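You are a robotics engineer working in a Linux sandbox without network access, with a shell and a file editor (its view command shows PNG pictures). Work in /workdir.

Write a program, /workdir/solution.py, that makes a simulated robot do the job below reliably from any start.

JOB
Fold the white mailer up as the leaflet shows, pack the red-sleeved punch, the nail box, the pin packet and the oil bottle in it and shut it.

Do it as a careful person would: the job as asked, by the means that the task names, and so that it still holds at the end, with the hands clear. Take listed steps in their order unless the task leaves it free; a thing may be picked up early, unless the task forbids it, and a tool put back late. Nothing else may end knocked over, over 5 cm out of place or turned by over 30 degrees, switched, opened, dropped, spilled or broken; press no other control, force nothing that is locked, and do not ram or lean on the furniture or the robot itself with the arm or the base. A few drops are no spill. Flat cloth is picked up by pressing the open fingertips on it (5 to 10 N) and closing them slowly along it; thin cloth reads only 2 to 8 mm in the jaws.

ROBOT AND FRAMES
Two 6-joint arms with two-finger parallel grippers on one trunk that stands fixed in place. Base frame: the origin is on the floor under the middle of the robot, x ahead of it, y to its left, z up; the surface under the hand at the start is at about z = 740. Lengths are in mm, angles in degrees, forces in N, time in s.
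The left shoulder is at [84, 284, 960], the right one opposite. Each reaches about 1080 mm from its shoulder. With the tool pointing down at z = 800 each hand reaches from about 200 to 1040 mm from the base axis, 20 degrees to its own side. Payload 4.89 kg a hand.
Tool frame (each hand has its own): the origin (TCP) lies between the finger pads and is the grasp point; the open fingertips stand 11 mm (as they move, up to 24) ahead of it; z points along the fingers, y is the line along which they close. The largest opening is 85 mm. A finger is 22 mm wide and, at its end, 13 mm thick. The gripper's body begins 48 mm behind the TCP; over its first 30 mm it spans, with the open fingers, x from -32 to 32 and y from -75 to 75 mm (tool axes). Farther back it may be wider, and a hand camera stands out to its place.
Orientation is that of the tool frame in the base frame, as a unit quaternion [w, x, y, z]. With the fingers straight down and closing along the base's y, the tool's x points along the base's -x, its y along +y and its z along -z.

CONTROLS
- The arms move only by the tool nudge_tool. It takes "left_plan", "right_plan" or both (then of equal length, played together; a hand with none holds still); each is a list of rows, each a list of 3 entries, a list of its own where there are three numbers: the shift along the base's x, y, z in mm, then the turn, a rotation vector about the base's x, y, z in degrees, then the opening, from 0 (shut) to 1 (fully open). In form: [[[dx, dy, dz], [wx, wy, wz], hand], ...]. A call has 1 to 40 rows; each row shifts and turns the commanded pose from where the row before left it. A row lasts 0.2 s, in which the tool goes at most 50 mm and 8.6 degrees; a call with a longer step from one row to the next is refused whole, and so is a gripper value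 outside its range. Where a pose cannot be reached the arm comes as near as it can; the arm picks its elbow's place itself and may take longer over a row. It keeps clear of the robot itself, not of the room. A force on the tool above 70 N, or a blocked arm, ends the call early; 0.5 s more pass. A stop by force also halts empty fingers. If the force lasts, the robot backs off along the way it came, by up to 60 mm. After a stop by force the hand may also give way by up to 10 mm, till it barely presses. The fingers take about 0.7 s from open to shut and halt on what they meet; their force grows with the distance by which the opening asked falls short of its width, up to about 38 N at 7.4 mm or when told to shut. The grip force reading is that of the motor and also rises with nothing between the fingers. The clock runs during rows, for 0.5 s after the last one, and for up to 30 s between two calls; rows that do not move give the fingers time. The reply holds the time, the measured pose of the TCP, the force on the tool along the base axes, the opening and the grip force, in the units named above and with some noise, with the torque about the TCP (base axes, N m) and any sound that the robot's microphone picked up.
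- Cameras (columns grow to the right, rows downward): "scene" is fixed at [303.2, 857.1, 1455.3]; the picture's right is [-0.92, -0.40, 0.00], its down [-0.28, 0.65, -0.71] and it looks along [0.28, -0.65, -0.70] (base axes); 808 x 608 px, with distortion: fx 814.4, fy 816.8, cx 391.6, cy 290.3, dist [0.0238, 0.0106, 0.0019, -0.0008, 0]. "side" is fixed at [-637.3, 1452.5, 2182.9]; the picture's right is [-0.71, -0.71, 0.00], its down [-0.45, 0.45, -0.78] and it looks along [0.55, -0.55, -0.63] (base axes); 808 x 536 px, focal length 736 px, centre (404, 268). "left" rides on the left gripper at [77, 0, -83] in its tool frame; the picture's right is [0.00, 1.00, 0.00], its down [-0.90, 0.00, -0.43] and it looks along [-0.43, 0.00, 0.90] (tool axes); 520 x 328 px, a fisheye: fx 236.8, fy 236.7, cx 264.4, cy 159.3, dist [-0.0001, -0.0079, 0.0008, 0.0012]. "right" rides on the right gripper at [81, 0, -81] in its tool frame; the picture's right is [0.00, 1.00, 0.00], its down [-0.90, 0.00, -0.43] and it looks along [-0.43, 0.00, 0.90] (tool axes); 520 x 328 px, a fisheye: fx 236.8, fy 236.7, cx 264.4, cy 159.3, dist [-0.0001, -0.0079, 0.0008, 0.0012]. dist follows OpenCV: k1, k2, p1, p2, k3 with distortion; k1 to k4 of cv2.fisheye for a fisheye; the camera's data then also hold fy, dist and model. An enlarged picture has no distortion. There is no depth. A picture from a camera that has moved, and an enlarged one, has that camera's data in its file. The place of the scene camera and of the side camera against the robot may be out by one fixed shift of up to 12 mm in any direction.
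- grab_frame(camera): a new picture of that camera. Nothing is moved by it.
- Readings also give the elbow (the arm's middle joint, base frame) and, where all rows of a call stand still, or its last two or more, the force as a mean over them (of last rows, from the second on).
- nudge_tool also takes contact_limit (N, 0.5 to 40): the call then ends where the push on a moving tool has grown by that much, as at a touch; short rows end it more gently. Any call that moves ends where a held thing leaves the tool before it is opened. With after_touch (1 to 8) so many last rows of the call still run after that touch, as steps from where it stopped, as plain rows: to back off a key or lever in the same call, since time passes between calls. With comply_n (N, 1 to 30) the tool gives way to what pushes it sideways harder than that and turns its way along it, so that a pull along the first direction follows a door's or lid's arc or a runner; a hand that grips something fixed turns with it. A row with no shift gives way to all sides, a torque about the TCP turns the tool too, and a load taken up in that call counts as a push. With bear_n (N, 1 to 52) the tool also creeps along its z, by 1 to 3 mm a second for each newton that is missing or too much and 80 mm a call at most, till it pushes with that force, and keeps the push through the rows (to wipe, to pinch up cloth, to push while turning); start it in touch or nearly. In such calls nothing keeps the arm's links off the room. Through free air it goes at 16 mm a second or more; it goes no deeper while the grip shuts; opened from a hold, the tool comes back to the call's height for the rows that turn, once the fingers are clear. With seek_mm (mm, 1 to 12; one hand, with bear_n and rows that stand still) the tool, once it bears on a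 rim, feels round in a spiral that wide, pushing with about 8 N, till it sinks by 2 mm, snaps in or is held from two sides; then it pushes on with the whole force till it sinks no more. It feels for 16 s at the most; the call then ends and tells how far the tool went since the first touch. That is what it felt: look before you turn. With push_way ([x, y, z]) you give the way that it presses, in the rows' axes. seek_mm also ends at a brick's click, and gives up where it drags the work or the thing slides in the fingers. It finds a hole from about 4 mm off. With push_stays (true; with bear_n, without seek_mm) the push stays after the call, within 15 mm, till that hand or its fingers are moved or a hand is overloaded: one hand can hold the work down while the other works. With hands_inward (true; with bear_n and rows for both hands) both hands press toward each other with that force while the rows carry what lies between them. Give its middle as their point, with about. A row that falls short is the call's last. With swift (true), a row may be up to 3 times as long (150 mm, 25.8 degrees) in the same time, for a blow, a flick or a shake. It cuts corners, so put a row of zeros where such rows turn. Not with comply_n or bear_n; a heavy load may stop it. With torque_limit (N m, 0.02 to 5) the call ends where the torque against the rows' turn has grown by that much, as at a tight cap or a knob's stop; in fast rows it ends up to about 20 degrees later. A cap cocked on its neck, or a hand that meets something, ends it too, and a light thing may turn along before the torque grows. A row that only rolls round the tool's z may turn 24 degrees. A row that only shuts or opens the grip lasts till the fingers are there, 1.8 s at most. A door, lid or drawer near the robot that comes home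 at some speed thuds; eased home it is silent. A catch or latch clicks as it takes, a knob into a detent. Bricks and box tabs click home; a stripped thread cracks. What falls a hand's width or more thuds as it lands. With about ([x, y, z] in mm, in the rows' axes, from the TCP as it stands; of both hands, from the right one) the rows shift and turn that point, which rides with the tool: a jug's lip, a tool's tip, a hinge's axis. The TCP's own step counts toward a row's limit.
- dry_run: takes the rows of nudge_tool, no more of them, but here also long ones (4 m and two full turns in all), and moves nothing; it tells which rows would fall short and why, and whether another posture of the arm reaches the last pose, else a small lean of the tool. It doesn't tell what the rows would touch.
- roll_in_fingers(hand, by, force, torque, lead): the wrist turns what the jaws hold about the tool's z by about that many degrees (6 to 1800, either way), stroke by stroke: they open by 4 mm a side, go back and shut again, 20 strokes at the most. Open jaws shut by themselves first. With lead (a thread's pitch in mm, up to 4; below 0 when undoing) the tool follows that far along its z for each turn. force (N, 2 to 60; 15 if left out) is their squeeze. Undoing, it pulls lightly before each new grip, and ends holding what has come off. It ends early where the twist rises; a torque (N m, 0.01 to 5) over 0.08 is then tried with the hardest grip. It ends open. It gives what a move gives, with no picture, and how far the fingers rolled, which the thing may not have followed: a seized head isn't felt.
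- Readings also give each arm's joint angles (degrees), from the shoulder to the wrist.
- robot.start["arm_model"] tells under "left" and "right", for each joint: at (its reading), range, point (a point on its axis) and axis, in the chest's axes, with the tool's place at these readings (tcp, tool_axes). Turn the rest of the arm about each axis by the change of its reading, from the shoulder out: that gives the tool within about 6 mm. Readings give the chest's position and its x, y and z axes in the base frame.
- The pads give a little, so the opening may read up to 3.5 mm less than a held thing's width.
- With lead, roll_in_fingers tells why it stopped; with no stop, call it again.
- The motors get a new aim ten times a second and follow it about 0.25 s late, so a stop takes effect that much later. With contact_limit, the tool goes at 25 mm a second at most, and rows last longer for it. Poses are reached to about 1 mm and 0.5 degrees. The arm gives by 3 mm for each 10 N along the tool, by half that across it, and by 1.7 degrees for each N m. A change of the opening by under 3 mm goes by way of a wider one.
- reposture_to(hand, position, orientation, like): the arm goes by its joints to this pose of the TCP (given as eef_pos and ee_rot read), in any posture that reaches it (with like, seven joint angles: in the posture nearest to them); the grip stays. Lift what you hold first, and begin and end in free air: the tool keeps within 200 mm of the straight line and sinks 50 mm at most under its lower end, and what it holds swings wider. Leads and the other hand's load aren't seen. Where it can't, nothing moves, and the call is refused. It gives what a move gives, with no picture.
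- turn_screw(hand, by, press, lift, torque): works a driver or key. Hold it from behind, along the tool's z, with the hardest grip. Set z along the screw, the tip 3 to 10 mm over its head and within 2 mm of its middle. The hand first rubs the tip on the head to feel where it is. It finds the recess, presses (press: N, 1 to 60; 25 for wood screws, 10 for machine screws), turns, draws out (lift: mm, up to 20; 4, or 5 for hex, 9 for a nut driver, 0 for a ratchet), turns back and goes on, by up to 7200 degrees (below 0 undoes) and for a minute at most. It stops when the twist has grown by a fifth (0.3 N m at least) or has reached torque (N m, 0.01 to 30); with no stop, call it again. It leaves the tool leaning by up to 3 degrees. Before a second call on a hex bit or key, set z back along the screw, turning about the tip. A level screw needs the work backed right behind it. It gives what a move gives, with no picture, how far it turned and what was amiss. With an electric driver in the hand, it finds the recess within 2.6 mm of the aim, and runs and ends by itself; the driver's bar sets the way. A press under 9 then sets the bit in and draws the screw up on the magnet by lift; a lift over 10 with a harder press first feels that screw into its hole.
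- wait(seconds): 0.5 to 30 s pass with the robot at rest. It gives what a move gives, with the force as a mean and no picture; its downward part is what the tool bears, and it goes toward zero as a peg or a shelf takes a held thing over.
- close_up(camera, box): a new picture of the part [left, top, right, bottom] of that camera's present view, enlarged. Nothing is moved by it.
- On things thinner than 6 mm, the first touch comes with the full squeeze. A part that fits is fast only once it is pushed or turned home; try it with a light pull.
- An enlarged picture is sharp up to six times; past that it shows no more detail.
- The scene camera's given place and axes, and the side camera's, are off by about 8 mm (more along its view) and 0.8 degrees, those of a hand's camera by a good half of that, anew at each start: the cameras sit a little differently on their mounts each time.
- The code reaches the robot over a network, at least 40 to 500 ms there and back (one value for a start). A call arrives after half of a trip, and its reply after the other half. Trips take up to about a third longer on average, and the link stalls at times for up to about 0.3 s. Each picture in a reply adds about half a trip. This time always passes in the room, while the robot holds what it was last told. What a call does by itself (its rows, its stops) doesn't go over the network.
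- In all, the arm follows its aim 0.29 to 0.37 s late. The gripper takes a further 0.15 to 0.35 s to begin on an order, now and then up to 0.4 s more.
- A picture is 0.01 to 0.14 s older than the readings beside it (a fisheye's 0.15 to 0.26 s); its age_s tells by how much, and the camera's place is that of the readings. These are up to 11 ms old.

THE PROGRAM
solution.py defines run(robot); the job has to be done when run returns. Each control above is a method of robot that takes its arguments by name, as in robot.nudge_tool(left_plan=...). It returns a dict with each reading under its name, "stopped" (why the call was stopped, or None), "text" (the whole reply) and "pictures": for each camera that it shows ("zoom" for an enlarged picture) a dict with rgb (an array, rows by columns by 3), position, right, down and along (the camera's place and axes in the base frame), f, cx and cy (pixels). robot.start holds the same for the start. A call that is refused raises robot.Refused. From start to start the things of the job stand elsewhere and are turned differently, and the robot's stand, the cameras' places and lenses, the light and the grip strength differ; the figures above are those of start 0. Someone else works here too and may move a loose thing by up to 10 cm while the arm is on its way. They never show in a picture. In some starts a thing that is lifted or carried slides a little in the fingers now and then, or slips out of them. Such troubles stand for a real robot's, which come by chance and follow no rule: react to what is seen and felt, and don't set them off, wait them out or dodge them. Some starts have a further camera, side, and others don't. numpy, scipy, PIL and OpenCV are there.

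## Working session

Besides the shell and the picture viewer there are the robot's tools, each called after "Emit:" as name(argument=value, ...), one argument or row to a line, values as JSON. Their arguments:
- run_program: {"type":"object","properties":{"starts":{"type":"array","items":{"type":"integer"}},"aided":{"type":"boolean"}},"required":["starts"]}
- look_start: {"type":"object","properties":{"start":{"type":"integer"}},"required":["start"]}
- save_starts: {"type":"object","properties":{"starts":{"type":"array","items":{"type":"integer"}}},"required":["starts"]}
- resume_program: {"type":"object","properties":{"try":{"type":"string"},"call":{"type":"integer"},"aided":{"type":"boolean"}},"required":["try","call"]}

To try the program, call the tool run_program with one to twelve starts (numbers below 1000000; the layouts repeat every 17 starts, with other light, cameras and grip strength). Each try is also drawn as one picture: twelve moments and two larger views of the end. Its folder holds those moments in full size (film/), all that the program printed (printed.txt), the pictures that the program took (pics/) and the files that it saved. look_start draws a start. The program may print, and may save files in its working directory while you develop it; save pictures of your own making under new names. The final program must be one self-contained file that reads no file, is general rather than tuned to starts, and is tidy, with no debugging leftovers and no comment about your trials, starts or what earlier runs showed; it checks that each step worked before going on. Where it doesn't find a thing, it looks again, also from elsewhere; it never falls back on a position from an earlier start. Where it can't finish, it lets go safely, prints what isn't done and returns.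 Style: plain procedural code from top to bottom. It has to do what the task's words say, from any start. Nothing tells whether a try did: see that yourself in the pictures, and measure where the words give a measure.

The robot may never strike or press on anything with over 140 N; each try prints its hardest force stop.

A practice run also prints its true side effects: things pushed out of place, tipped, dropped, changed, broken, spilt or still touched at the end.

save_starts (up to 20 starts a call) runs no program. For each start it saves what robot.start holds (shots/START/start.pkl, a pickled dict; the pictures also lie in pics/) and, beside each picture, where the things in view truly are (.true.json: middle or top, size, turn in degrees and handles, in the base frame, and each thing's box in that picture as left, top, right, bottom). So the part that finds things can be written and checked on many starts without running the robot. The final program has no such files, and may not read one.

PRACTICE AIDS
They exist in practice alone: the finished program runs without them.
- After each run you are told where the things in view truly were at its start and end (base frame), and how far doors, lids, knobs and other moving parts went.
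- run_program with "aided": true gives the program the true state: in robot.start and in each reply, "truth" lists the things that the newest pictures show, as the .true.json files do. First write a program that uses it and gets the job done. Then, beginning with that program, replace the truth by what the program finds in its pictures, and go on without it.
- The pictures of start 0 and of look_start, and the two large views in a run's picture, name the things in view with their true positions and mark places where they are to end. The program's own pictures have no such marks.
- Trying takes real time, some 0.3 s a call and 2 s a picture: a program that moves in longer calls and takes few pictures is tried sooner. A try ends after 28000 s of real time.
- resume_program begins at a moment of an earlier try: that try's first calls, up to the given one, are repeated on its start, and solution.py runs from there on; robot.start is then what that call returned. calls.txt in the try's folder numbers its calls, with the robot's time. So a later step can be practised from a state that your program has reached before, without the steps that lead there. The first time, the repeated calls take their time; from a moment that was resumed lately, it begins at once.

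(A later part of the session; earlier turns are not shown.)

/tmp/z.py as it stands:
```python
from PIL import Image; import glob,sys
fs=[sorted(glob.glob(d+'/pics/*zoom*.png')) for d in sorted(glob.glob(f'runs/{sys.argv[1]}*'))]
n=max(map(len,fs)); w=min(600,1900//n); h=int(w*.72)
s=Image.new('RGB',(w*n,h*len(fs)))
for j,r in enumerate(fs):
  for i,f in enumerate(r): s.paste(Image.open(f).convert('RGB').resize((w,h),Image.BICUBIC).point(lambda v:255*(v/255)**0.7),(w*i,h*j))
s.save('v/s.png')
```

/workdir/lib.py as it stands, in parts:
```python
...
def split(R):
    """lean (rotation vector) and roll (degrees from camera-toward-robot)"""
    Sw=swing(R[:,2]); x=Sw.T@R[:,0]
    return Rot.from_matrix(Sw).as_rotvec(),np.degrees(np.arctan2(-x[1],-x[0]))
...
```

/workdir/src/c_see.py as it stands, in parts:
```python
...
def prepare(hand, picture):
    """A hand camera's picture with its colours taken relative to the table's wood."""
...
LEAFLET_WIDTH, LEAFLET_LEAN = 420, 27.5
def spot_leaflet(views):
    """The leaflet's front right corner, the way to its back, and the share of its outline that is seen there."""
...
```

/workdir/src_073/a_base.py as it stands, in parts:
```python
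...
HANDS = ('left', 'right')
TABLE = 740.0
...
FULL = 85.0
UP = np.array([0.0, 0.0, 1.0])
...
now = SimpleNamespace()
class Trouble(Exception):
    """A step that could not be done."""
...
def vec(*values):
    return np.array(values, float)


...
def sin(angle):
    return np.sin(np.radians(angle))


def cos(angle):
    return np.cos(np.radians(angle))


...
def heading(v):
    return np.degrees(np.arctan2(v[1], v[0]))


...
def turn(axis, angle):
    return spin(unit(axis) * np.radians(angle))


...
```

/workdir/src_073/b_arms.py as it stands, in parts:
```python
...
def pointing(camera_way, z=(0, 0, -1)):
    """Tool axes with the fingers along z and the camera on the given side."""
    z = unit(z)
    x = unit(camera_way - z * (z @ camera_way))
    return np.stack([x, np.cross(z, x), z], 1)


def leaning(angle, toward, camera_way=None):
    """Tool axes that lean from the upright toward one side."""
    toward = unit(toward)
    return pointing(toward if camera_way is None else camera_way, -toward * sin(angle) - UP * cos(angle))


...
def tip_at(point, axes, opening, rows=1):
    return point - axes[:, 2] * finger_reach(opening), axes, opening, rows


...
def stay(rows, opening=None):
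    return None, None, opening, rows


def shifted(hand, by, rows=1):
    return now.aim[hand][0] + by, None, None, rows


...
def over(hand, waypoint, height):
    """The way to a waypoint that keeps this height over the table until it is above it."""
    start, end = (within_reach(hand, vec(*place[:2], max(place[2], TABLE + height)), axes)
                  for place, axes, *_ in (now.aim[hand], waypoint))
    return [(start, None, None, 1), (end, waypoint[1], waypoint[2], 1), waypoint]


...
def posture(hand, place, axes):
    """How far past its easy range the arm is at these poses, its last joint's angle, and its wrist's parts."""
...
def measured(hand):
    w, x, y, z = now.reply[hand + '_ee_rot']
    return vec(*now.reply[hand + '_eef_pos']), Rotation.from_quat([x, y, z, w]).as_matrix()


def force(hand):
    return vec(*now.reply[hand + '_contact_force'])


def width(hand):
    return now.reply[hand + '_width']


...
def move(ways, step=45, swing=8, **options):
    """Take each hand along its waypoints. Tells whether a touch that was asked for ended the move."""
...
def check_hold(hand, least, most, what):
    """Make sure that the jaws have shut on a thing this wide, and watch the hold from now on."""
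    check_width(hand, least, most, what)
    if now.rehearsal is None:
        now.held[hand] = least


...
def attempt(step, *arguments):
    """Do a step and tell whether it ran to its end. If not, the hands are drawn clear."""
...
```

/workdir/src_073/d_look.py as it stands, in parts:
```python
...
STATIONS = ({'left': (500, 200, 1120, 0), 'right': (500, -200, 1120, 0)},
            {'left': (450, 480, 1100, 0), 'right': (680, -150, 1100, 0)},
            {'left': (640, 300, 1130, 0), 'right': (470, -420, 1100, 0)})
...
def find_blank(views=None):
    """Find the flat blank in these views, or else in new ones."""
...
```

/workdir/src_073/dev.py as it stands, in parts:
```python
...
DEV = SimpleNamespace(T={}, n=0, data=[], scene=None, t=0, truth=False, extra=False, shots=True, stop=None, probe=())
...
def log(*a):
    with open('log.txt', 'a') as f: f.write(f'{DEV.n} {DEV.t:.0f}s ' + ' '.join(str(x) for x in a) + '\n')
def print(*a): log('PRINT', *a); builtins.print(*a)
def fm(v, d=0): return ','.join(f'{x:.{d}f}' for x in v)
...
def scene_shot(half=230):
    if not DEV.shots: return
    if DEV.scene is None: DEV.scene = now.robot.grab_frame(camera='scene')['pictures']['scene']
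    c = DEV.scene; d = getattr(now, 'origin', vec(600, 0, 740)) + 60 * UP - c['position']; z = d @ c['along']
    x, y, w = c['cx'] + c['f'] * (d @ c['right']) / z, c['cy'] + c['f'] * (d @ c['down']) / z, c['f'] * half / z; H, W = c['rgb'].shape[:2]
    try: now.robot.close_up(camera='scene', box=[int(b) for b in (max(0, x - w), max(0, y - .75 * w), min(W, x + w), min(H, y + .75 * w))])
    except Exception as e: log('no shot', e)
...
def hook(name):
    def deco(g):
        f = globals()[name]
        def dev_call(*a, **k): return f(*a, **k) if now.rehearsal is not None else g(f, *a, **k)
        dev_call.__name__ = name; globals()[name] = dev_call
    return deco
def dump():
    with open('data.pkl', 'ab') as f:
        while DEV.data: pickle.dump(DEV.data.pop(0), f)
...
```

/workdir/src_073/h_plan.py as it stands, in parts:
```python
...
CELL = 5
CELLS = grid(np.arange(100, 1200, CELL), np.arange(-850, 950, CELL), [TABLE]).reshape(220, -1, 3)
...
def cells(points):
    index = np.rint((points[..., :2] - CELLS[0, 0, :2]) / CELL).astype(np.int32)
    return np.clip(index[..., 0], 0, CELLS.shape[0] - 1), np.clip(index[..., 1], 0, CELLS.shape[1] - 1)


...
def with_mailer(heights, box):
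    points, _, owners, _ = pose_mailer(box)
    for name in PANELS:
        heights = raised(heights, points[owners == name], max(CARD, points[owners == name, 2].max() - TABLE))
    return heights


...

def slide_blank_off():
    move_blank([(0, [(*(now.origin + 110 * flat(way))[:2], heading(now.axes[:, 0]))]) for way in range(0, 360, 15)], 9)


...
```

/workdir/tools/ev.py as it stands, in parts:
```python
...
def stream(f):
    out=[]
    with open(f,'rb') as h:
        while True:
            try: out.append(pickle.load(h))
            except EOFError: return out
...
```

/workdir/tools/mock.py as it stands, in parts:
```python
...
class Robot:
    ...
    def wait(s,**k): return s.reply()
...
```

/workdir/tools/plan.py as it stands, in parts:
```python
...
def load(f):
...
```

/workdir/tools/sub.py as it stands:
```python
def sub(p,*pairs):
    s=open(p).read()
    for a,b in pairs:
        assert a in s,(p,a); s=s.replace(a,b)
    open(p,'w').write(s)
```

View /workdir/v/s.png

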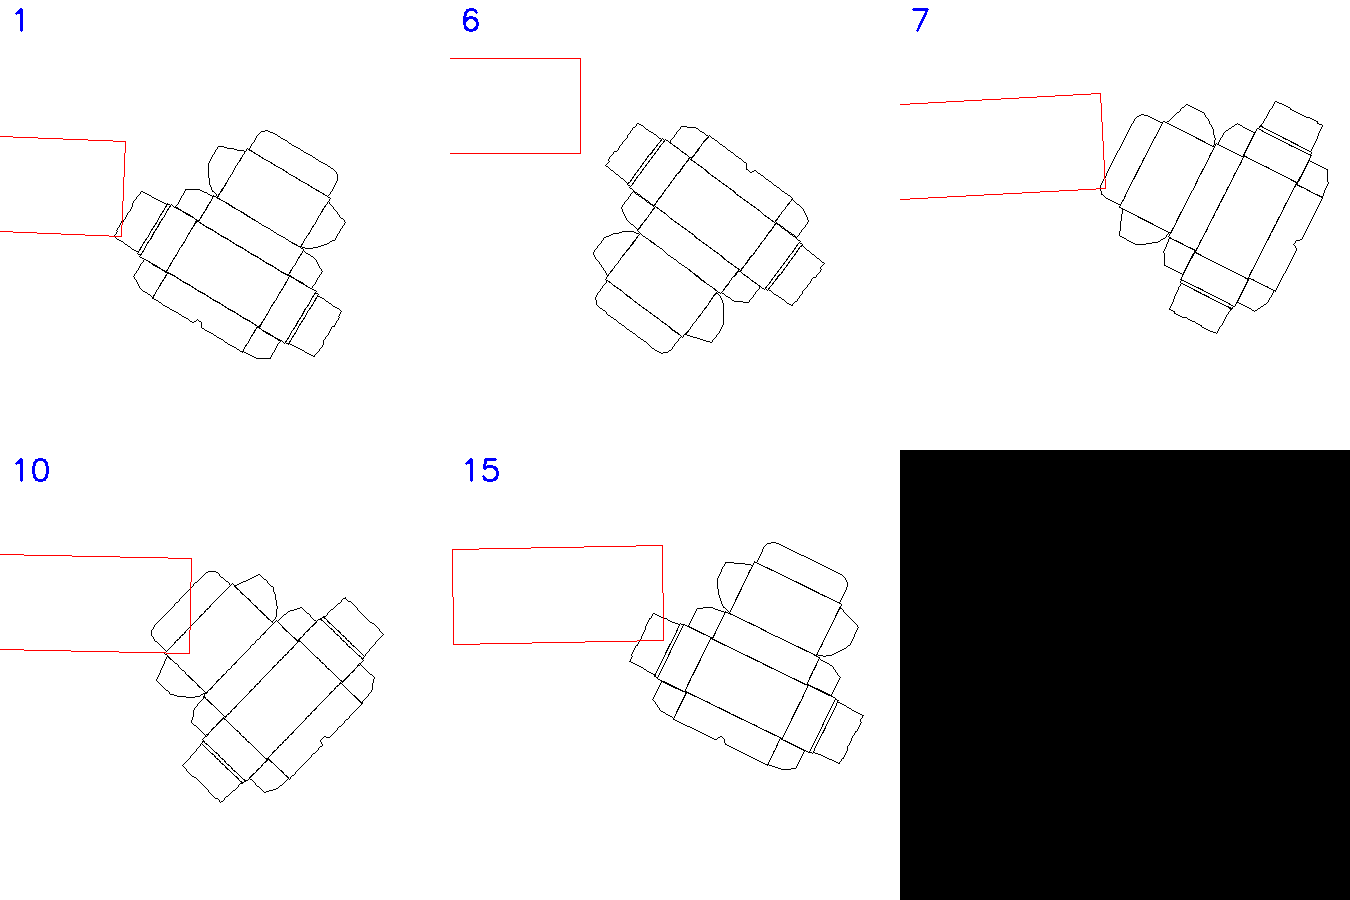

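```bash
cd /workdir && cat runs/073_start34/pics/000_left.json | head -c 600; echo; cat > tools/leafstart.py <<'EOF'
import sys,os,json
exec(open('tools/ev.py').read().split("if __name__")[0])
LEAF={}
for f in glob.glob('shots/*/pics/000_*.true.json'):
    j=json.load(open(f)); j=j if isinstance(j,list) else j.get('things',[])
    for t in j:
        if t['name']=='leaflet': LEAF[int(f.split('/')[1])%17]=t
for f in sorted(glob.glob('runs/07[23]*/data.pkl')):
    st=int(f.split('/')[1].split('start')[1])%17
    if st not in LEAF:
        for r in stream(f):
            if r['kind']=='view' and 'leaflet' in r['T']: LEAF[st]=r['T']['leaflet']; break
pickle.dump(LEAF,open('tools/LEAF.pkl','wb')); print(sorted(LEAF))
EOF
python3 tools/leafstart.py
```

```text
{"position": [393.7, 385.6, 1094.3], "right": [-0.0005, 1.0, -0.0005], "down": [0.9029, 0.0008, 0.4299], "along": [0.4299, -0.0002, -0.9029], "f": 236.8, "cx": 264.4, "cy": 159.3, "fy": 236.7, "dist": [-0.0001, -0.0079, 0.0008, 0.0012], "model": "fisheye", "age_s": 0.192}
[0, 1, 2, 3, 4, 5, 6, 7, 8, 9, 10, 11, 12, 13, 14, 15, 16]
```

Emit:
save_starts(
  starts=[18,21,24,25,26,28,29,30,31,33,34,36,37,38,39,40,42,46,50,19],
)

```text
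shots/18: start.pkl, pics/000_scene.true.json, pics/000_right.true.json, pics/000_left.true.json, pics/000_side.true.json
shots/21: start.pkl, pics/000_scene.true.json, pics/000_right.true.json, pics/000_left.true.json, pics/000_side.true.json
shots/24: start.pkl, pics/000_scene.true.json, pics/000_right.true.json, pics/000_left.true.json, pics/000_side.true.json
shots/25: start.pkl, pics/000_scene.true.json, pics/000_right.true.json, pics/000_left.true.json, pics/000_side.true.json
shots/26: start.pkl, pics/000_scene.true.json, pics/000_right.true.json, pics/000_left.true.json, pics/000_side.true.json
shots/28: start.pkl, pics/000_scene.true.json, pics/000_right.true.json, pics/000_left.true.json, pics/000_side.true.json
shots/29: start.pkl, pics/000_scene.true.json, pics/000_right.true.json, pics/000_left.true.json, pics/000_side.true.json
shots/30: start.pkl, pics/000_scene.true.json, pics/000_right.true.json, pics/000_left.true.json, pics/000_side.true.json
shots/31: start.pkl, pics/000_scene.true.json, pics/000_right.true.json, pics/000_left.true.json, pics/000_side.true.json
shots/33: start.pkl, pics/000_scene.true.json, pics/000_right.true.json, pics/000_left.true.json, pics/000_side.true.json
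shots/34: start.pkl, pics/000_scene.true.json, pics/000_right.true.json, pics/000_left.true.json, pics/000_side.true.json
shots/36: start.pkl, pics/000_scene.true.json, pics/000_right.true.json, pics/000_left.true.json, pics/000_side.true.json
shots/37: start.pkl, pics/000_scene.true.json, pics/000_right.true.json, pics/000_left.true.json, pics/000_side.true.json
shots/38: start.pkl, pics/000_scene.true.json, pics/000_right.true.json, pics/000_left.true.json, pics/000_side.true.json
shots/39: start.pkl, pics/000_scene.true.json, pics/000_right.true.json, pics/000_left.true.json, pics/000_side.true.json
shots/40: start.pkl, pics/000_scene.true.json, pics/000_right.true.json, pics/000_left.true.json, pics/000_side.true.json
shots/42: start.pkl, pics/000_scene.true.json, pics/000_right.true.json, pics/000_left.true.json, pics/000_side.true.json
shots/46: start.pkl, pics/000_scene.true.json, pics/000_right.true.json, pics/000_left.true.json, pics/000_side.true.json
shots/50: start.pkl, pics/000_scene.true.json, pics/000_right.true.json, pics/000_left.true.json, pics/000_side.true.json
shots/19: start.pkl, pics/000_scene.true.json, pics/000_right.true.json, pics/000_left.true.json, pics/000_side.true.json
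```

```bash
cd /workdir && cat > tools/leafgeo2.py <<'EOF'
import sys,os,json
exec(open('tools/ev.py').read().split("if __name__")[0])
LEAF=pickle.load(open('tools/LEAF.pkl','rb'))
def look(st): raise Trouble('would look')
for st in sorted(map(int,os.listdir('shots')),key=lambda s:(s%17,s)):
    T={}
    for f in glob.glob(f'shots/{st}/pics/000_*.true.json'):
        j=json.load(open(f)); j=j if isinstance(j,list) else j.get('things',[])
        for t in j: T[t['name']]=t
    L,M=T.get('leaflet',LEAF[st%17]),T['white mailer']
    a=turn(UP,L['yaw']); c=vec(*L['centre'][:2],TABLE)+a@(210,-96.5,0)
    S=pickle.load(open(f'shots/{st}/start.pkl','rb'))
    now.wood={}; now.mount={h:np.zeros(6) for h in HANDS}; now.calibrated=False
    vs=[prepare(h,S['pictures'][h]) for h in HANDS]
    t0=time.process_time()
    try: find_blank(vs); ok=f'{now.origin[0]-M["centre"][0]:.0f},{now.origin[1]-M["centre"][1]:.0f}'
    except Trouble: ok=None
    t1=time.process_time()
    k,b,s=spot_leaflet(vs[:1]); t2=time.process_time()
    d=np.arange(0,300,5); inside=with_mailer(np.zeros(CELLS.shape[:2],np.float32),now.box)[cells(k+np.outer(d,np.cross(UP,b)))]>0
    print(st%17,st,f'{k[0]-c[0]:.0f},{k[1]-c[1]:.0f} {heading(b)-L["yaw"]-90:.1f} s{s:.2f}', np.round(S['left_eef_pos']).astype(int), 'blank',ok, 'over',inside.sum()*5, f'{t1-t0:.1f}s {t2-t1:.1f}s')
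EOF
python3 tools/leafgeo2.py
```

```text
0 0 -2,-2 0.0 s0.95 [ 690  396 1002] blank -4,-0 over 0 4.5s 0.2s
0 34 -8,-5 0.0 s0.89 [ 472  386 1011] blank -9,-2 over 0 4.5s 0.2s
1 1 -1,-4 -1.0 s0.70 [ 595  387 1080] blank 3,-1 over 20 4.2s 0.3s
1 18 -4,2 0.5 s0.76 [ 627  434 1021] blank -6,0 over 15 4.2s 0.2s
2 2 -5,-7 -0.5 s1.00 [ 568  303 1032] blank -3,-1 over 0 3.6s 0.2s
2 19 4,-4 1.0 s0.97 [ 700  393 1009] blank 2,0 over 0 3.7s 0.2s
2 36 -2,-1 0.2 s0.92 [618 331 993] blank -2,1 over 0 3.6s 0.2s
3 3 -12,1 -1.2 s0.95 [650 371 992] blank -3,-1 over 0 4.1s 0.3s
3 37 -3,4 -0.5 s1.00 [ 693  262 1013] blank 2,4 over 0 4.2s 0.2s
4 4 -2,-0 -1.0 s0.84 [ 538  265 1011] blank 7,3 over 0 4.3s 0.3s
4 21 -5,-0 -0.2 s1.00 [ 685  340 1060] blank -0,-0 over 0 3.9s 0.2s
4 38 -5,-0 -0.2 s0.92 [ 527  192 1060] blank -2,0 over 0 4.1s 0.3s
5 5 -1,2 -1.8 s0.73 [ 636  397 1012] blank -5,-4 over 0 4.2s 0.3s
5 39 -7,-1 -0.2 s0.86 [ 584  376 1055] blank 0,2 over 0 3.7s 0.2s
6 6 -6,6 -0.8 s0.51 [ 636  460 1005] blank -5,-0 over 0 4.2s 0.3s
6 40 -8,-9 -0.8 s0.70 [ 579  433 1000] blank -2,-4 over 0 3.5s 0.3s
7 7 -5,1 -0.8 s0.84 [ 669  248 1060] blank -5,-1 over 15 4.6s 0.2s
7 24 3,-0 0.5 s0.86 [622 250 988] blank 1,-1 over 15 3.4s 0.2s
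8 8 -10,-5 0.0 s0.46 [551 264 976] blank -3,-1 over 0 3.7s 0.2s
8 25 -4,-2 0.0 s0.51 [643 305 979] blank 1,3 over 0 3.4s 0.2s
8 42 14,31 2.2 s0.35 [ 623  337 1032] blank -4,-1 over 0 3.6s 0.2s
9 9 -2,-1 0.0 s1.00 [ 663  285 1062] blank -4,2 over 0 3.0s 0.2s
9 26 -2,-1 0.0 s1.00 [ 668  351 1028] blank -1,0 over 0 4.0s 0.3s
10 10 -3,8 -1.2 s0.51 [ 550  372 1060] blank -2,-2 over 40 3.0s 0.2s
11 11 4,-3 -0.2 s0.76 [644 390 973] blank 4,-1 over 0 3.7s 0.2s
11 28 -2,-3 -1.0 s1.00 [ 661  335 1070] blank 2,-1 over 0 3.7s 0.2s
12 12 -10,0 -0.8 s1.00 [ 663  272 1076] blank -6,2 over 0 3.2s 0.2s
12 29 -0,3 -0.8 s0.81 [539 155 994] blank 1,3 over 0 3.2s 0.2s
12 46 -10,3 0.0 s0.76 [ 533  173 1082] blank -7,2 over 0 3.6s 0.2s
13 13 -3,-5 -0.5 s1.00 [ 683  423 1040] blank 3,-1 over 0 3.4s 0.3s
13 30 -9,-5 0.2 s0.97 [ 703  298 1031] blank -10,-4 over 0 3.6s 0.2s
14 14 -2,-5 -1.0 s0.81 [ 618  520 1037] blank 2,-1 over 0 3.4s 0.2s
14 31 -5,-5 -0.2 s0.84 [ 615  471 1076] blank -3,-2 over 0 3.7s 0.2s
15 15 3,-6 -0.2 s0.84 [712 241 985] blank 3,-3 over 65 3.6s 0.2s
16 16 -2,-6 -0.8 s0.86 [ 606  290 1038] blank 2,-4 over 0 3.0s 0.1s
16 33 -4,-3 0.0 s0.95 [ 528  188 1038] blank -1,-0 over 0 3.5s 0.1s
16 50 -2,0 -0.8 s1.00 [ 637  245 1042] blank 0,-0 over 0 3.2s 0.1s
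```

```bash
cd /workdir && python3 - <<'EOF'
import sys; sys.path.insert(0,'tools')
from sub import sub
sub('src/h_plan.py',
("def slide_blank_off():", '''def push_blank_out(corner, back, overlap):
    """Hold up the leaflet's corner and run a fingertip along its foot, to push out the card that is pinched there."""
    right, slope = np.cross(back, UP), back * sin(LEAFLET_LEAN) + UP * cos(LEAFLET_LEAN)

    def at_board(depth, opening, lift=0, rows=1):
        axes = pointing(slope, -right * cos(20) - slope * sin(20))
        return tip_at(corner + 65 * slope - depth * right + lift * UP, axes, opening, rows)

    def at_foot(left, z, ahead=0):
        axes = leaning(28, -back - 0.7 * right)
        return tip_at(corner - left * right - ahead * back + z * UP + axes @ (11, 13, 0), axes, 0)

    move({'right': over('right', at_board(-50, 64), 170), 'left': over('left', at_foot(overlap + 45, 60, 15), 170)})
    move({'right': [at_board(38, 64, rows=3), at_board(38, 0, rows=5), stay(2)]})
    check_hold('right', 1.5, 6, 'the leaflet')
    try:
        move({'right': [at_board(38, 0, 16, 5)]})
        for left in overlap + vec(45, 75, 105):
            move({'left': [at_foot(left, 60, 15), at_foot(left, 40, 10)]})
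            if not move({'left': [at_foot(left, 12, 2)]}, contact_limit=4):
                break
        for _ in range(110):
            if (measured('left')[0] - at_foot(0, 12)[0] - measured('right')[0] + at_board(38, 0)[0]) @ right > 25:
                break
            push = -force('left') @ right
            move({'left': [shifted('left', np.clip((30 - push) / 4, -2, 6) * right, 2), stay(1 if push < 15 else 10)]})
        move({'left': [shifted('left', -30 * right, 3), at_foot(20, 90, 50)]})
    finally:
        now.held.clear()
        move({'right': [at_board(38, 0, rows=5), at_board(38, 30, rows=4), at_board(-50, 30, rows=4), at_board(-70, 30, 130)]})


def slide_blank_off():'''))
EOF
cat > e/leaf2.py <<'EOF'

def init(robot):
    vars(now).update(robot=robot, reply=robot.start, held={}, clicks=0, rehearsal=None, wood={}, calibrated=False,
                     mount={hand: np.zeros(6) for hand in HANDS}, side=1, things={})
    now.aim = {hand: (*measured(hand), min(FULL, width(hand))) for hand in HANDS}
DEV.k = 0
@hook('move')
def dev_move(f, *a, **k):
    try: return f(*a, **k)
    finally:
        m = DEV.T['white mailer']; DEV.k += 1
        log('R', fm(measured('right')[0]), fm(force('right')), width('right'), 'L', fm(measured('left')[0]), fm(force('left')), 'M', fm(m['centre']), m['yaw'], *[f"{k[:4]}:{fm(DEV.T[k]['centre'])}" for k in ('left inner wall', 'lid', 'leaflet') if k in DEV.T and DEV.T[k]['t'] == DEV.t])
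        if DEV.k % 12 == 0: now.robot.grab_frame(camera='left')
def real_run(robot):
    init(robot)
    views = find_blank([prepare(hand, robot.start['pictures'][hand]) for hand in HANDS])
    corner, back, score = spot_leaflet(views[:1])
    steps = np.arange(0, 300, CELL)
    under = with_mailer(np.zeros(CELLS.shape[:2], np.float32), now.box)[cells(corner + np.outer(steps, np.cross(UP, back)))] > 0
    log('leaflet', fm(corner), heading(back), score, under.sum() * CELL)
    attempt(push_blank_out, corner, back, (steps * under).max())
    look(STATIONS[0]); scene_shot(300); robot.wait(seconds=10); look(STATIONS[0]); log(DEV.T['leaflet'])
EOF
./mk2 src/dev.py e/leaf2.py; cat tools/mock2.py | head -50; python3 - <<'EOF'
exec(open('/workdir/tools/ev.py').read().split("if __name__")[0])
back=vec(1,0,0); right=np.cross(back,UP); print(right, leaning(28,-back-0.7*right).round(2))
for c in (vec(744,171,740),vec(768,122,740),vec(676,306,740),vec(850,300,740)):
  ax=leaning(28,-back-0.7*right); print(posture('left',c+20*UP,ax)[:2])
  slope = back * sin(LEAFLET_LEAN) + UP * cos(LEAFLET_LEAN); ax=pointing(slope, -right * cos(20) - slope * sin(20)); print(posture('right',c+65*slope,ax)[:2])
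EOF
```

```text
1756 solution.py
"""mock2.py [-k] layouts... : runs solution.py's planning with true places and an IK-only robot"""
import sys,os,re,time,numpy as np
sys.path.insert(0,os.path.dirname(__file__)); import kin
from mock import segd, Robot as Base
from scipy.spatial.transform import Rotation as Rot
np.set_printoptions(suppress=True,linewidth=200)
def layouts():
    L={}
    for l in open('/workdir/v/layouts.txt'):
        if l[0]!=' ': cur=L[int(l.split()[0])]={}; continue
        m=re.match(r'\s+([a-z -]+) (\[.*?\]) (\[.*?\]) (\S+)',l)
        if m: cur[m[1]]=(np.array(eval(m[2])),float(m[4]))
    for k,v in {4:(840,400),8:(880,400),9:(900,450)}.items(): L[k].setdefault('leaflet',(np.array([*v,873.]),-90))
    return L
IK='-k' in sys.argv
class Robot(Base):
    def nudge_tool(s,left_plan=None,right_plan=None,**kw):
        G=s.G; s.n+=1; f=sys._getframe(); names=[]
        while f: names.append(f.f_code.co_name); f=f.f_back
        at='<'.join(n for n in names[2:5] if not n.startswith('<')); n=len(left_plan or right_plan); s.t+=n*.2+.9; P={h:[] for h in s.q}
        for i in range(n):
            for h,pl in (('left',left_plan),('right',right_plan)):
                if not pl: continue
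                d,w,g=pl[i]; assert np.linalg.norm(d)<=50 and np.linalg.norm(w)<=8.6
                if 'contact_limit' in kw: s.t+=max(0,np.linalg.norm(d)/25-.2)
                p,R,_=s.P[h]; s.P[h]=[p+d,Rot.from_rotvec(np.radians(w)).as_matrix()@R,g]; P[h].append((*s.P[h][:2],g*85))
                if not IK: continue
                q,e=kin.ik(h,*s.P[h][:2],s.q[h]); s.q[h]=q; T=f'{h} q={np.round(q).astype(int).tolist()}'
                if e>1.5: s.warn((at,h,'SHORT'),e,T)
                elif q[2]<18: s.warn((at,h,'stretch'),-q[2],T)
                if q[2]>152: s.warn((at,h,'curl'),q[2],T)
                if abs(q[4])<12 or abs(q[4])>165: s.warn((at,h,'wrist'),1,T)
                s.err=max(s.err,abs(G['wrap'](abs(G['posture'](h,*s.P[h][:2])[1])-abs(q[5]))) if e<1.5 else 0)
            if IK and i%2==0:
                c=min((segd(a,b,c,d)-r-k,n,m) for n,a,b,r in s.caps('left') for m,c,d,k in s.caps('right'))
                if c[0]<10: s.warn((at,'near'),-c[0],f'{c[1]}-{c[2]}')
        now=G['now']
        if hasattr(now,'fixed'):
            skip=[x for x in now.things if any(k in at for k in ('pick','thing','set_down','put_in','pack'))]
            H=G['with_things'](now.fixed) if not skip else now.fixed
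            key=H.sum()
            if key!=s.key: s.key,s.field=key,G['field_of'](H)
            for h in P:
                if P[h]:
                    m,r,st=G['hand_balls'](h,*map(np.array,zip(*P[h]))); c=(r-G['gap'](s.field,m)); i=np.unravel_index(c.argmax(),c.shape)
                    if c.max()>-8: s.warn((at,h,'room'),c.max(),f'ball {i[1]} {np.round(m[i])}')
                    if st.max()>5: s.warn((at,h,'strain'),st.max(),'')
        return s.reply()
    def warn(s,k,v,txt):
        if k not in s.w or v>s.w[k][0]: s.w[k]=(v,txt)
[ 0. -1.  0.] [[-0.72  0.57  0.38]
 [ 0.51  0.82 -0.27]
 [-0.47 -0.   -0.88]]
(np.float64(0.0), np.float64(-27.212288226963626))
(np.float64(0.0), np.float64(-141.0995018759709))
(np.float64(0.0), np.float64(-23.309003680853696))
(np.float64(0.0), np.float64(-129.79632928289257))
(np.float64(0.0), np.float64(-40.885076351818796))
(np.float64(14.920515877342154), np.float64(-164.97350529244738))
(np.float64(0.0), np.float64(-38.03779309303595))
(np.float64(114.4740806970799), np.float64(-155.21425230112013))
```

```bash
cd /workdir && python3 - <<'EOF'
import sys; sys.path.insert(0,'tools')
from sub import sub
sub('src/h_plan.py',
('''    def at_foot(left, z, ahead=0):
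        axes = leaning(28, -back - 0.7 * right)
        return tip_at(corner - left * right - ahead * back + z * UP + axes @ (11, 13, 0), axes, 0)
''','''    def at_foot(left, away=0):
        axes = leaning(24, -back - 0.25 * right, -back)
        return tip_at(corner - left * right + 14 * UP + axes @ (11, 13, -away), axes, 0)
'''),
("at_foot(overlap + 45, 60, 15), 170)","at_foot(overlap + 45, 60), 170)"),
("at_board(38, 0, 16, 5)","at_board(38, 0, 25, 6)"),
("[at_foot(left, 60, 15), at_foot(left, 40, 10)]","[at_foot(left, 45)]"),
("[at_foot(left, 12, 2)]","[at_foot(left)]"),
("- at_foot(0, 12)[0]","- at_foot(0)[0]"),
("at_foot(20, 90, 50)","at_foot(20, 100)"))
EOF
./mk2 src/dev.py e/leaf2.py
```

```text
1756 solution.py
```

Emit:
run_program(
  starts=[10,15],
  aided=true,
)

```text
start 10: the program ran to its end; ended at 90 s after 42 calls; force stops 0; side effects: none; picture: runs/082_start10/film.png
truly, at the start (base frame, mm): white mailer middle [650.0, -16.0, 743.0], turned -44.0 degrees; red-sleeved punch middle [500.0, -309.0, 762.0], turned 8.0 degrees; white mailer inside top [653.0, -13.0, 745.0], turned -44.0 degrees; nail box middle [463.0, 291.0, 751.0], turned 98.0 degrees; pin packet middle [528.0, 397.0, 749.0], turned -179.0 degrees; oil bottle middle [644.0, 333.0, 749.0], turned -32.0 degrees; white mailer right front ear middle [682.0, -171.0, 745.0], turned to -0.0 degrees (shut 90.0, open 0.0); white mailer right wall top middle [774.0, -137.0, 744.0], turned to -0.5 degrees (shut 90.0, open 0.0); white mailer right inner wall middle [798.0, -160.0, 743.0], turned to -0.1 degrees (shut 90.0, open 0.0); white mailer right outer wall middle [750.0, -113.0, 744.0], turned to -1.5 degrees (shut 90.0, open 0.0); white mailer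 front wall middle [588.0, -80.0, 743.0], turned to 0.1 degrees (shut 90.0, open 0.0); punch rest middle [500.0, -308.0, 745.0], turned 8.0 degrees; white mailer right back ear middle [805.0, -44.0, 745.0], turned to -0.3 degrees (shut 90.0, open 0.0); leaflet middle [844.0, 379.0, 873.0], turned -91.0 degrees; white mailer left lid wing middle [689.0, 195.0, 742.0], turned to -0.0 degrees (shut 90.0, open 0.0); white mailer back wall middle [713.0, 48.0, 743.0], turned to 0.2 degrees (shut 90.0, open 0.0)
truly, at the end (base frame, mm): white mailer middle [700.0, 14.0, 750.0], turned -25.0 degrees; red-sleeved punch middle [500.0, -309.0, 762.0], turned 8.0 degrees; white mailer inside top [702.0, 17.0, 752.0], turned -25.0 degrees; nail box middle [463.0, 291.0, 751.0], turned 98.0 degrees; pin packet middle [528.0, 397.0, 749.0], turned -179.0 degrees; oil bottle middle [644.0, 333.0, 749.0], turned -32.0 degrees; white mailer left inner wall middle [513.0, 100.0, 742.0], turned to 0.4 degrees (shut 90.0, open 0.0); punch rest middle [500.0, -308.0, 745.0], turned 8.0 degrees; white mailer left wall top middle [544.0, 86.0, 742.0], turned to 0.4 degrees (shut 90.0, open 0.0); white mailer left back ear middle [618.0, 148.0, 742.0], turned to 3.2 degrees (shut 90.0, open 0.0); white mailer left outer wall middle [574.0, 72.0, 742.0], turned to 3.6 degrees (shut 90.0, open 0.0); white mailer left lid wing middle [666.0, 226.0, 744.0], turned to 0.3 degrees (shut 90.0, open 0.0); white mailer left front ear middle [545.0, -12.0, 742.0], turned to 2.8 degrees (shut 90.0, open 0.0); white mailer front wall middle [663.0, -67.0, 750.0], turned to 0.8 degrees (shut 90.0, open 0.0)
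truly, parts that move: white mailer right front ear turns from 90 (shut) to 0 (open) degrees: -0 at the start, -0 to -0 on the way, -0 at the end; white mailer right wall top turns from 90 (shut) to 0 (open) degrees: -0.5 at the start, -0.5 to -0.5 on the way, -0.5 at the end; white mailer right inner wall turns from 90 (shut) to 0 (open) degrees: -0.1 at the start, -0.1 to -0.1 on the way, -0.1 at the end; white mailer right outer wall turns from 90 (shut) to 0 (open) degrees: -1.5 at the start, -1.5 to -1.5 on the way, -1.5 at the end; white mailer front wall turns from 90 (shut) to 0 (open) degrees: 0.1 at the start, 0.1 to 0.1 on the way, 0.1 at the end; white mailer right back ear turns from 90 (shut) to 0 (open) degrees: -0.3 at the start, -0.3 to -0.3 on the way, -0.3 at the end; white mailer left lid wing turns from 90 (shut) to 0 (open) degrees: -0 at the start, -0 to -0 on the way, -0 at the end; white mailer back wall turns from 90 (shut) to 0 (open) degrees: 0.2 at the start, 0.2 to 0.2 on the way, 0.2 at the end

start 15: the program ran to its end; ended at 146 s after 62 calls; force stops 0; side effects: none; picture: runs/082_start15/film.png
truly, at the start (base frame, mm): white mailer middle [673.0, -43.0, 743.0], turned -116.0 degrees; red-sleeved punch middle [755.0, -332.0, 762.0], turned 172.0 degrees; white mailer inside top [676.0, -45.0, 745.0], turned -116.0 degrees; nail box middle [452.0, 122.0, 751.0], turned -111.0 degrees; pin packet middle [527.0, 29.0, 749.0], turned 101.0 degrees; oil bottle middle [641.0, 225.0, 749.0], turned 2.0 degrees; leaflet middle [861.0, 334.0, 873.0], turned -89.0 degrees; white mailer right inner wall middle [581.0, -228.0, 743.0], turned to -0.0 degrees (shut 90.0, open 0.0); white mailer left inner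 wall middle [764.0, 142.0, 744.0], turned to 0.9 degrees (shut 90.0, open 0.0); white mailer right wall top middle [596.0, -198.0, 743.0], turned to -0.1 degrees (shut 90.0, open 0.0); white mailer left wall top middle [750.0, 112.0, 743.0], turned to -0.0 degrees (shut 90.0, open 0.0); white mailer left front ear middle [652.0, 114.0, 742.0], turned to 0.3 degrees (shut 90.0, open 0.0); white mailer right outer wall middle [611.0, -168.0, 743.0], turned to -0.0 degrees (shut 90.0, open 0.0); white mailer left outer wall middle [734.0, 82.0, 743.0], turned to -0.0 degrees (shut 90.0, open 0.0); white mailer right back ear middle [693.0, -200.0, 745.0], turned to -0.0 degrees (shut 90.0, open 0.0); white mailer right front ear middle [536.0, -121.0, 742.0], turned to 0.1 degrees (shut 90.0, open 0.0)
truly, at the end (base frame, mm): white mailer middle [698.0, -161.0, 758.0], turned -111.0 degrees; red-sleeved punch middle [775.0, -345.0, 762.0], turned 179.0 degrees; white mailer inside top [702.0, -162.0, 759.0], turned -111.0 degrees; nail box middle [452.0, 122.0, 751.0], turned -111.0 degrees; pin packet middle [527.0, 29.0, 749.0], turned 101.0 degrees; oil bottle middle [641.0, 225.0, 749.0], turned 2.0 degrees; white mailer right front ear middle [569.0, -251.0, 768.0], turned to -0.1 degrees (shut 90.0, open 0.0); white mailer front wall middle [615.0, -129.0, 755.0], turned to 1.4 degrees (shut 90.0, open 0.0); white mailer right outer wall middle [649.0, -290.0, 770.0], turned to -1.2 degrees (shut 90.0, open 0.0); white mailer right wall top middle [637.0, -322.0, 773.0], turned to -0.3 degrees (shut 90.0, open 0.0); white mailer right inner wall middle [625.0, -353.0, 775.0], turned to -0.1 degrees (shut 90.0, open 0.0); white mailer right back ear middle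 [734.0, -314.0, 774.0], turned to 1.2 degrees (shut 90.0, open 0.0)
truly, parts that move: white mailer right inner wall turns from 90 (shut) to 0 (open) degrees: -0 at the start, -0 to -0 on the way, -0 at the end; white mailer left inner wall turns from 90 (shut) to 0 (open) degrees: 0.9 at the start, 0.9 to 0.9 on the way, 0.9 at the end; white mailer right wall top turns from 90 (shut) to 0 (open) degrees: -0.1 at the start, -0.1 to -0.1 on the way, -0.1 at the end; white mailer left wall top turns from 90 (shut) to 0 (open) degrees: -0 at the start, -0 to -0 on the way, -0 at the end; white mailer left front ear turns from 90 (shut) to 0 (open) degrees: 0.3 at the start, 0.3 to 0.3 on the way, 0.3 at the end; white mailer right outer wall turns from 90 (shut) to 0 (open) degrees: -0 at the start, -0 to -0 on the way, -0 at the end; white mailer left outer wall turns from 90 (shut) to 0 (open) degrees: -0 at the start, -0 to -0 on the way, -0 at the end; white mailer right back ear turns from 90 (shut) to 0 (open) degrees: -0 at the start, -0 to -0 on the way, -0 at the end
```

```bash
cd /workdir && cut -c1-150 runs/082_start10/log.txt; echo; cut -c1-150 runs/082_start15/log.txt; python3 /tmp/z.py 082
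```

```text
0 0s find at 648,-18 -44.3 err 0.5,-2.8,7.5 -0.3  [0.99 2.5]
0 0s leaflet 741,179,740 -2.2500000000000004 0.5135135135135135 40
1 9s R 772,112,806 0,0,0 63.6 L 701,281,824 -0,-0,-1 M 658,-5,744 -43.0 lid:778,126,745 leaf:846,392,873
2 12s R 775,194,806 -1,0,0 3.4 L 701,281,824 -0,0,-0 M 659,-5,746 -42.0 lid:778,126,748 leaf:842,393,875
3 14s R 776,192,830 -2,-0,-4 3.4 L 701,281,824 0,0,0 M 667,-13,770 -41.0 lid:781,122,781 leaf:838,398,889
4 15s R 776,192,830 2,1,-1 3.4 L 708,280,812 -0,-0,-0 M 671,-15,770 -40.0 lid:783,122,781 leaf:838,398,889
5 18s R 776,193,829 2,1,-2 3.4 L 724,274,771 1,-0,1 M 677,-18,770 -38.0 lid:785,123,781 leaf:837,399,889
6 20s R 776,193,828 -0,0,-2 3.4 L 725,267,771 -0,0,0 M 681,-19,770 -37.0 lid:786,123,781 leaf:837,399,889
7 21s R 776,193,828 0,-1,-3 3.4 L 723,261,771 0,-0,0 M 684,-20,771 -36.0 lid:788,124,781 leaf:837,399,889
8 23s R 776,193,828 0,0,-4 3.4 L 724,257,770 1,0,0 M 689,-21,770 -35.0 lid:789,124,780 leaf:837,399,888
9 24s R 776,193,829 -1,1,-4 3.4 L 723,251,770 -1,0,1 M 693,-23,772 -34.0 lid:791,125,782 leaf:836,399,889
10 26s R 776,193,829 1,-0,-2 3.4 L 724,246,771 0,1,0 M 698,-24,772 -33.0 lid:793,125,782 leaf:836,400,888
11 27s R 776,193,829 -1,-2,-0 3.4 L 723,237,770 0,0,0 M 702,-25,772 -32.0 lid:795,126,782 leaf:836,400,888
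12 29s R 775,192,829 -0,-3,-1 3.4 L 723,234,771 0,3,1 M 710,-29,773 -30.0 lid:798,125,782 leaf:835,399,888
14 31s R 776,191,830 -0,-6,1 3.4 L 725,230,771 0,8,-0 M 719,-33,774 -28.0 lid:800,125,782 leaf:834,397,888
15 32s R 775,190,831 -4,-9,-0 3.4 L 725,225,771 3,10,-0 M 720,-37,774 -27.0 lid:800,121,782 leaf:833,393,887
16 34s R 778,189,832 -2,-12,-1 3.4 L 725,222,770 -0,12,0 M 722,-42,773 -27.0 lid:800,117,781 leaf:832,390,887
17 35s R 776,189,832 1,-7,1 3.4 L 723,216,771 -0,10,-3 M 724,-46,773 -26.0 lid:801,113,781 leaf:831,386,887
18 37s R 776,189,832 3,-11,6 3.4 L 724,212,770 -1,13,-4 M 726,-51,774 -26.0 lid:801,109,782 leaf:831,383,887
19 38s R 776,189,832 -2,-11,1 3.4 L 723,207,772 0,12,-2 M 727,-55,774 -25.0 lid:801,106,781 leaf:831,379,887
20 40s R 776,189,832 -3,-11,0 3.4 L 722,203,769 2,10,-1 M 727,-60,774 -25.0 lid:801,101,781 leaf:831,375,886
21 41s R 776,189,832 -4,-10,-1 3.4 L 724,197,769 -0,12,-3 M 728,-65,775 -25.0 lid:801,97,781 leaf:832,371,886
22 43s R 776,191,832 -5,-7,0 3.4 L 723,190,771 1,10,-2 M 728,-71,774 -25.0 left:543,15,745 lid:801,90,782 leaf:831,366,887
23 44s R 776,191,832 2,-9,8 2.6 L 722,186,772 -1,9,-1 M 726,-76,774 -25.0 left:542,11,745 lid:801,85,781 leaf:832,362,887
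24 46s R 777,189,833 -3,-12,-1 3.2 L 722,182,771 -2,14,2 M 727,-80,773 -25.0 left:542,6,745 lid:801,81,781 leaf:832,359,886
25 47s R 778,187,833 -3,-14,0 3.2 L 722,178,771 -0,15,1 M 727,-83,774 -25.0 left:542,3,746 lid:801,78,782 leaf:832,358,886
27 51s R 777,187,832 -5,-15,2 3.2 L 722,174,770 -0,16,2 M 727,-87,773 -25.0 left:542,-1,746 lid:801,74,782 leaf:832,358,886
28 54s R 777,188,832 0,-16,8 3.2 L 722,171,771 1,16,-1 M 727,-90,773 -25.0 left:542,-4,746 lid:801,71,782 leaf:831,358,886
29 58s R 777,188,832 -8,-16,-3 3.2 L 721,168,772 4,15,3 M 726,-94,773 -25.0 left:542,-7,746 lid:801,67,782 leaf:831,358,886
30 59s R 777,187,832 -3,-16,4 3.2 L 722,165,772 3,18,1 M 727,-97,772 -25.0 left:542,-10,746 lid:801,65,782 leaf:832,357,886
31 62s R 776,187,833 -3,-14,-2 3.2 L 722,162,772 1,14,2 M 724,-101,771 -26.0 left:540,-12,747 lid:800,59,780 leaf:830,358,886
32 64s R 776,194,830 1,-2,-0 3.2 L 684,226,861 0,-0,-1 M 716,-93,770 -27.0 lid:797,65,776 leaf:834,363,886
33 69s R 771,88,934 0,-0,0 29.8 L 684,226,861 -0,-0,0 M 713,-77,746 -27.0 lid:793,82,746 leaf:839,370,873
34 75s R 502,-200,1120 -0,-1,-0 85.3 L 500,200,1121 0,-0,0 M 712,-55,748 -25.0 left:526,34,742
40 89s R 502,-200,1120 0,0,-0 85.3 L 500,200,1120 0,-0,0 M 703,10,750 -24.0 left:515,94,742
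42 89s {'name': 'leaflet', 'centre': [839.0, 370.0, 873.0], 'size': [420.0, 193.0, 265.0], 'yaw': -93.0, 'tilt': 0, 'foot_top_z': [740.0, 1005.0], 't'

0 0s find at 676,-46 -116.2 err 1.5,4.1,-1.2 -0.2  [0.98 2.4]
0 0s leaflet 771,116,740 0.7500000000000001 0.8378378378378378 65
1 10s R 804,46,804 1,0,0 64.3 L 726,239,826 -0,1,0 M 676,-40,743 -116.0 left:767,144,743 lid:834,-119,744 leaf:866,335,873
2 13s R 807,132,805 2,1,1 3.8 L 726,240,826 -0,0,0 M 678,-42,743 -116.0 left:769,143,744 lid:837,-121,744 leaf:868,333,873
3 15s R 805,132,831 1,0,-2 3.1 L 726,240,825 0,-0,1 M 690,-51,758 -113.0 left:771,139,768 lid:852,-121,770 leaf:855,341,889
4 16s R 806,132,830 0,-0,-1 3.1 L 734,240,810 0,-0,0 M 691,-51,759 -113.0 left:772,138,769 lid:853,-121,770 leaf:855,341,889
5 18s R 805,132,831 -1,1,-1 3.1 L 750,237,771 0,-1,1 M 691,-51,759 -113.0 left:771,138,769 lid:854,-121,770 leaf:854,341,889
6 20s R 805,132,831 0,1,-2 3.1 L 749,230,771 -0,-0,-0 M 691,-51,759 -113.0 left:772,138,769 lid:854,-121,770 leaf:854,341,889
7 21s R 805,132,831 0,1,-2 3.1 L 749,224,770 -1,0,-0 M 691,-52,759 -113.0 left:772,138,769 lid:854,-121,770 leaf:854,341,889
8 22s R 805,132,831 0,-0,-2 3.1 L 748,218,770 0,0,0 M 692,-52,759 -113.0 left:772,138,769 lid:854,-121,770 leaf:854,341,889
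9 23s R 805,132,831 0,-0,-2 3.1 L 750,211,771 0,0,0 M 692,-52,759 -113.0 left:772,138,769 lid:855,-121,770 leaf:854,341,889
10 25s R 805,132,831 -0,1,-1 3.1 L 748,206,770 0,-0,-1 M 692,-52,759 -113.0 left:772,138,769 lid:855,-121,770 leaf:854,341,889
11 26s R 805,132,831 -0,-0,-2 3.1 L 749,201,771 -0,-0,-0 M 692,-52,759 -113.0 left:773,138,769 lid:855,-121,770 leaf:854,341,889
12 27s R 804,132,832 -0,-3,-0 3.1 L 748,195,772 -0,3,1 M 693,-53,759 -113.0 left:773,137,769 lid:857,-122,770 leaf:853,341,890
14 29s R 805,128,830 1,-8,-2 3.1 L 749,190,772 1,8,2 M 699,-58,759 -111.0 left:774,134,769 lid:863,-123,770 leaf:850,339,889
15 30s R 805,128,830 -0,-12,-2 3.1 L 748,189,771 -2,16,2 M 701,-60,759 -111.0 left:774,132,769 lid:866,-124,771 leaf:849,338,889
16 33s R 806,126,830 -3,-18,-1 3.1 L 748,185,771 -0,21,3 M 701,-62,759 -111.0 left:774,130,769 lid:866,-126,771 leaf:850,336,888
17 36s R 806,125,830 -4,-19,-2 3.1 L 750,185,771 -3,25,3 M 701,-63,759 -111.0 left:775,129,769 lid:866,-127,772 leaf:850,336,888
18 39s R 804,125,829 -4,-20,-1 3.1 L 749,184,771 -1,25,4 M 701,-64,760 -111.0 left:775,128,769 lid:866,-128,772 leaf:850,336,887
19 42s R 804,124,829 -4,-21,-1 3.7 L 751,183,770 -0,25,3 M 701,-65,760 -111.0 left:775,127,770 lid:866,-129,772 leaf:851,335,886
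20 45s R 805,125,830 -6,-21,-2 3.7 L 751,182,773 1,26,3 M 701,-66,760 -111.0 left:775,126,770 lid:866,-130,772 leaf:851,335,886
21 48s R 803,125,829 -8,-21,-2 3.7 L 751,182,772 2,25,2 M 701,-66,760 -111.0 left:775,126,770 lid:866,-130,773 leaf:851,335,886
22 52s R 806,126,832 -3,-16,-1 3.7 L 752,176,772 2,17,2 M 702,-72,761 -111.0 left:777,120,769 lid:866,-136,779 leaf:847,331,887
23 55s R 806,126,832 -2,-17,-2 3.2 L 750,173,773 2,18,4 M 703,-76,761 -111.0 left:777,116,769 lid:866,-140,783 leaf:846,330,887
24 58s R 806,126,832 -1,-17,-2 3.7 L 750,170,770 -2,18,7 M 703,-79,761 -111.0 left:777,113,768 lid:867,-143,784 leaf:846,329,887
25 61s R 804,127,831 -3,-14,-4 3.7 L 750,166,771 -1,17,8 M 703,-83,760 -111.0 left:777,110,768 lid:867,-147,784 leaf:846,328,887
27 64s R 804,127,831 -2,-16,-2 3.7 L 750,163,773 2,16,0 M 702,-86,761 -111.0 left:776,106,768 lid:866,-150,781 leaf:846,327,886
28 67s R 804,127,831 -3,-16,-1 3.7 L 750,160,770 2,15,1 M 702,-89,760 -111.0 left:777,103,768 lid:866,-154,778 leaf:845,326,886
29 68s R 805,127,830 -3,-19,-3 3.7 L 750,157,771 0,21,6 M 702,-92,760 -111.0 left:777,100,768 lid:866,-157,780 leaf:845,325,886
30 72s R 805,126,830 -1,-14,0 3.7 L 751,154,771 3,14,0 M 703,-96,760 -111.0 left:777,97,768 lid:867,-160,783 leaf:845,325,886
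31 73s R 805,125,830 -3,-18,-0 3.7 L 751,150,771 2,20,0 M 703,-99,760 -111.0 left:777,94,768 lid:867,-162,784 leaf:845,323,886
32 76s R 805,127,831 -3,-17,-1 3.7 L 750,146,773 2,15,2 M 704,-103,760 -111.0 left:777,90,768 lid:867,-166,784 leaf:845,322,886
33 79s R 804,127,831 -3,-16,-0 3.7 L 751,142,771 2,14,3 M 703,-106,760 -111.0 left:777,86,768 lid:867,-171,782 leaf:844,321,885
34 80s R 804,126,831 -3,-18,-1 3.7 L 750,140,772 2,19,4 M 703,-109,760 -111.0 left:777,83,767 lid:867,-173,781 leaf:845,319,885
35 83s R 804,126,831 -2,-17,-2 3.7 L 751,137,771 2,17,3 M 702,-112,759 -111.0 left:777,80,767 lid:866,-177,778 leaf:845,318,885
36 86s R 804,127,831 -4,-16,-1 3.7 L 750,135,771 2,15,3 M 702,-115,759 -111.0 left:777,77,767 lid:866,-180,778 leaf:845,316,885
37 88s R 804,126,830 -4,-17,1 3.7 L 751,131,770 4,19,1 M 702,-118,759 -111.0 left:777,74,767 lid:866,-183,777 leaf:845,314,884
38 91s R 804,127,832 -3,-17,0 3.7 L 752,125,771 3,15,2 M 702,-123,759 -111.0 left:777,69,767 lid:866,-187,778 leaf:845,312,884
40 94s R 804,127,832 -4,-18,0 3.7 L 750,123,771 2,16,0 M 703,-127,759 -111.0 left:777,66,767 lid:867,-191,780 leaf:844,310,884
41 97s R 804,128,829 -2,-14,0 3.6 L 749,119,770 2,13,0 M 703,-130,759 -111.0 left:777,62,766 lid:867,-195,781 leaf:845,308,884
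42 98s R 804,126,831 -3,-14,2 3.6 L 751,116,770 3,20,0 M 703,-134,759 -111.0 left:777,59,766 lid:867,-197,782 leaf:846,306,884
43 102s R 804,128,832 -4,-15,1 3.6 L 752,112,771 4,14,-1 M 704,-137,759 -111.0 left:777,56,766 lid:868,-200,784 leaf:846,305,884
44 103s R 804,125,831 -5,-19,0 3.6 L 749,110,771 2,19,-0 M 704,-140,759 -111.0 left:777,53,766 lid:868,-203,785 leaf:846,303,884
45 106s R 804,127,831 -5,-18,2 3.6 L 750,106,771 2,17,-0 M 705,-143,758 -111.0 left:777,50,766 lid:868,-206,786 leaf:846,301,884
46 109s R 804,124,833 -4,-16,2 4.2 L 751,103,771 0,18,2 M 705,-146,759 -110.0 left:777,47,766 lid:869,-209,787 leaf:848,298,883
47 112s R 806,124,832 -5,-21,-3 4.2 L 750,101,770 1,22,6 M 706,-148,759 -110.0 left:778,45,767 lid:869,-210,789 leaf:847,297,883
48 115s R 806,124,831 -7,-20,7 4.4 L 751,100,771 6,22,-3 M 707,-150,760 -110.0 left:778,44,766 lid:870,-210,794 leaf:845,297,883
49 118s R 806,123,832 -5,-23,2 4.4 L 751,99,771 2,24,3 M 714,-153,764 -109.0 left:780,43,768 lid:875,-207,815 leaf:843,297,883
50 121s R 806,125,833 -1,-18,5 4.6 L 750,96,769 -0,21,2 M 742,-156,773 -101.0 left:784,45,770 lid:896,-188,852 leaf:841,299,884
51 123s R 803,132,831 -1,1,0 4.3 L 710,159,861 1,1,-0 M 698,-161,756 -111.0 left:771,31,744 lid:864,-223,768 leaf:841,305,884
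53 128s R 805,24,935 0,-0,-0 30.5 L 710,158,861 0,-0,-1 M 698,-161,758 -111.0 left:771,31,744 lid:864,-223,766 leaf:846,305,873
54 133s R 499,-201,1120 1,0,-0 85.2 L 499,198,1120 -1,-0,1 M 698,-161,758 -111.0
60 146s R 500,-201,1121 -0,-0,1 85.2 L 498,198,1120 -0,0,0 M 698,-161,758 -111.0
62 146s {'name': 'leaflet', 'centre': [846.0, 305.0, 873.0], 'size': [420.0, 193.0, 265.0], 'yaw': -84.0, 'tilt': 0, 'foot_top_z': [740.0, 1005.0], 't
```

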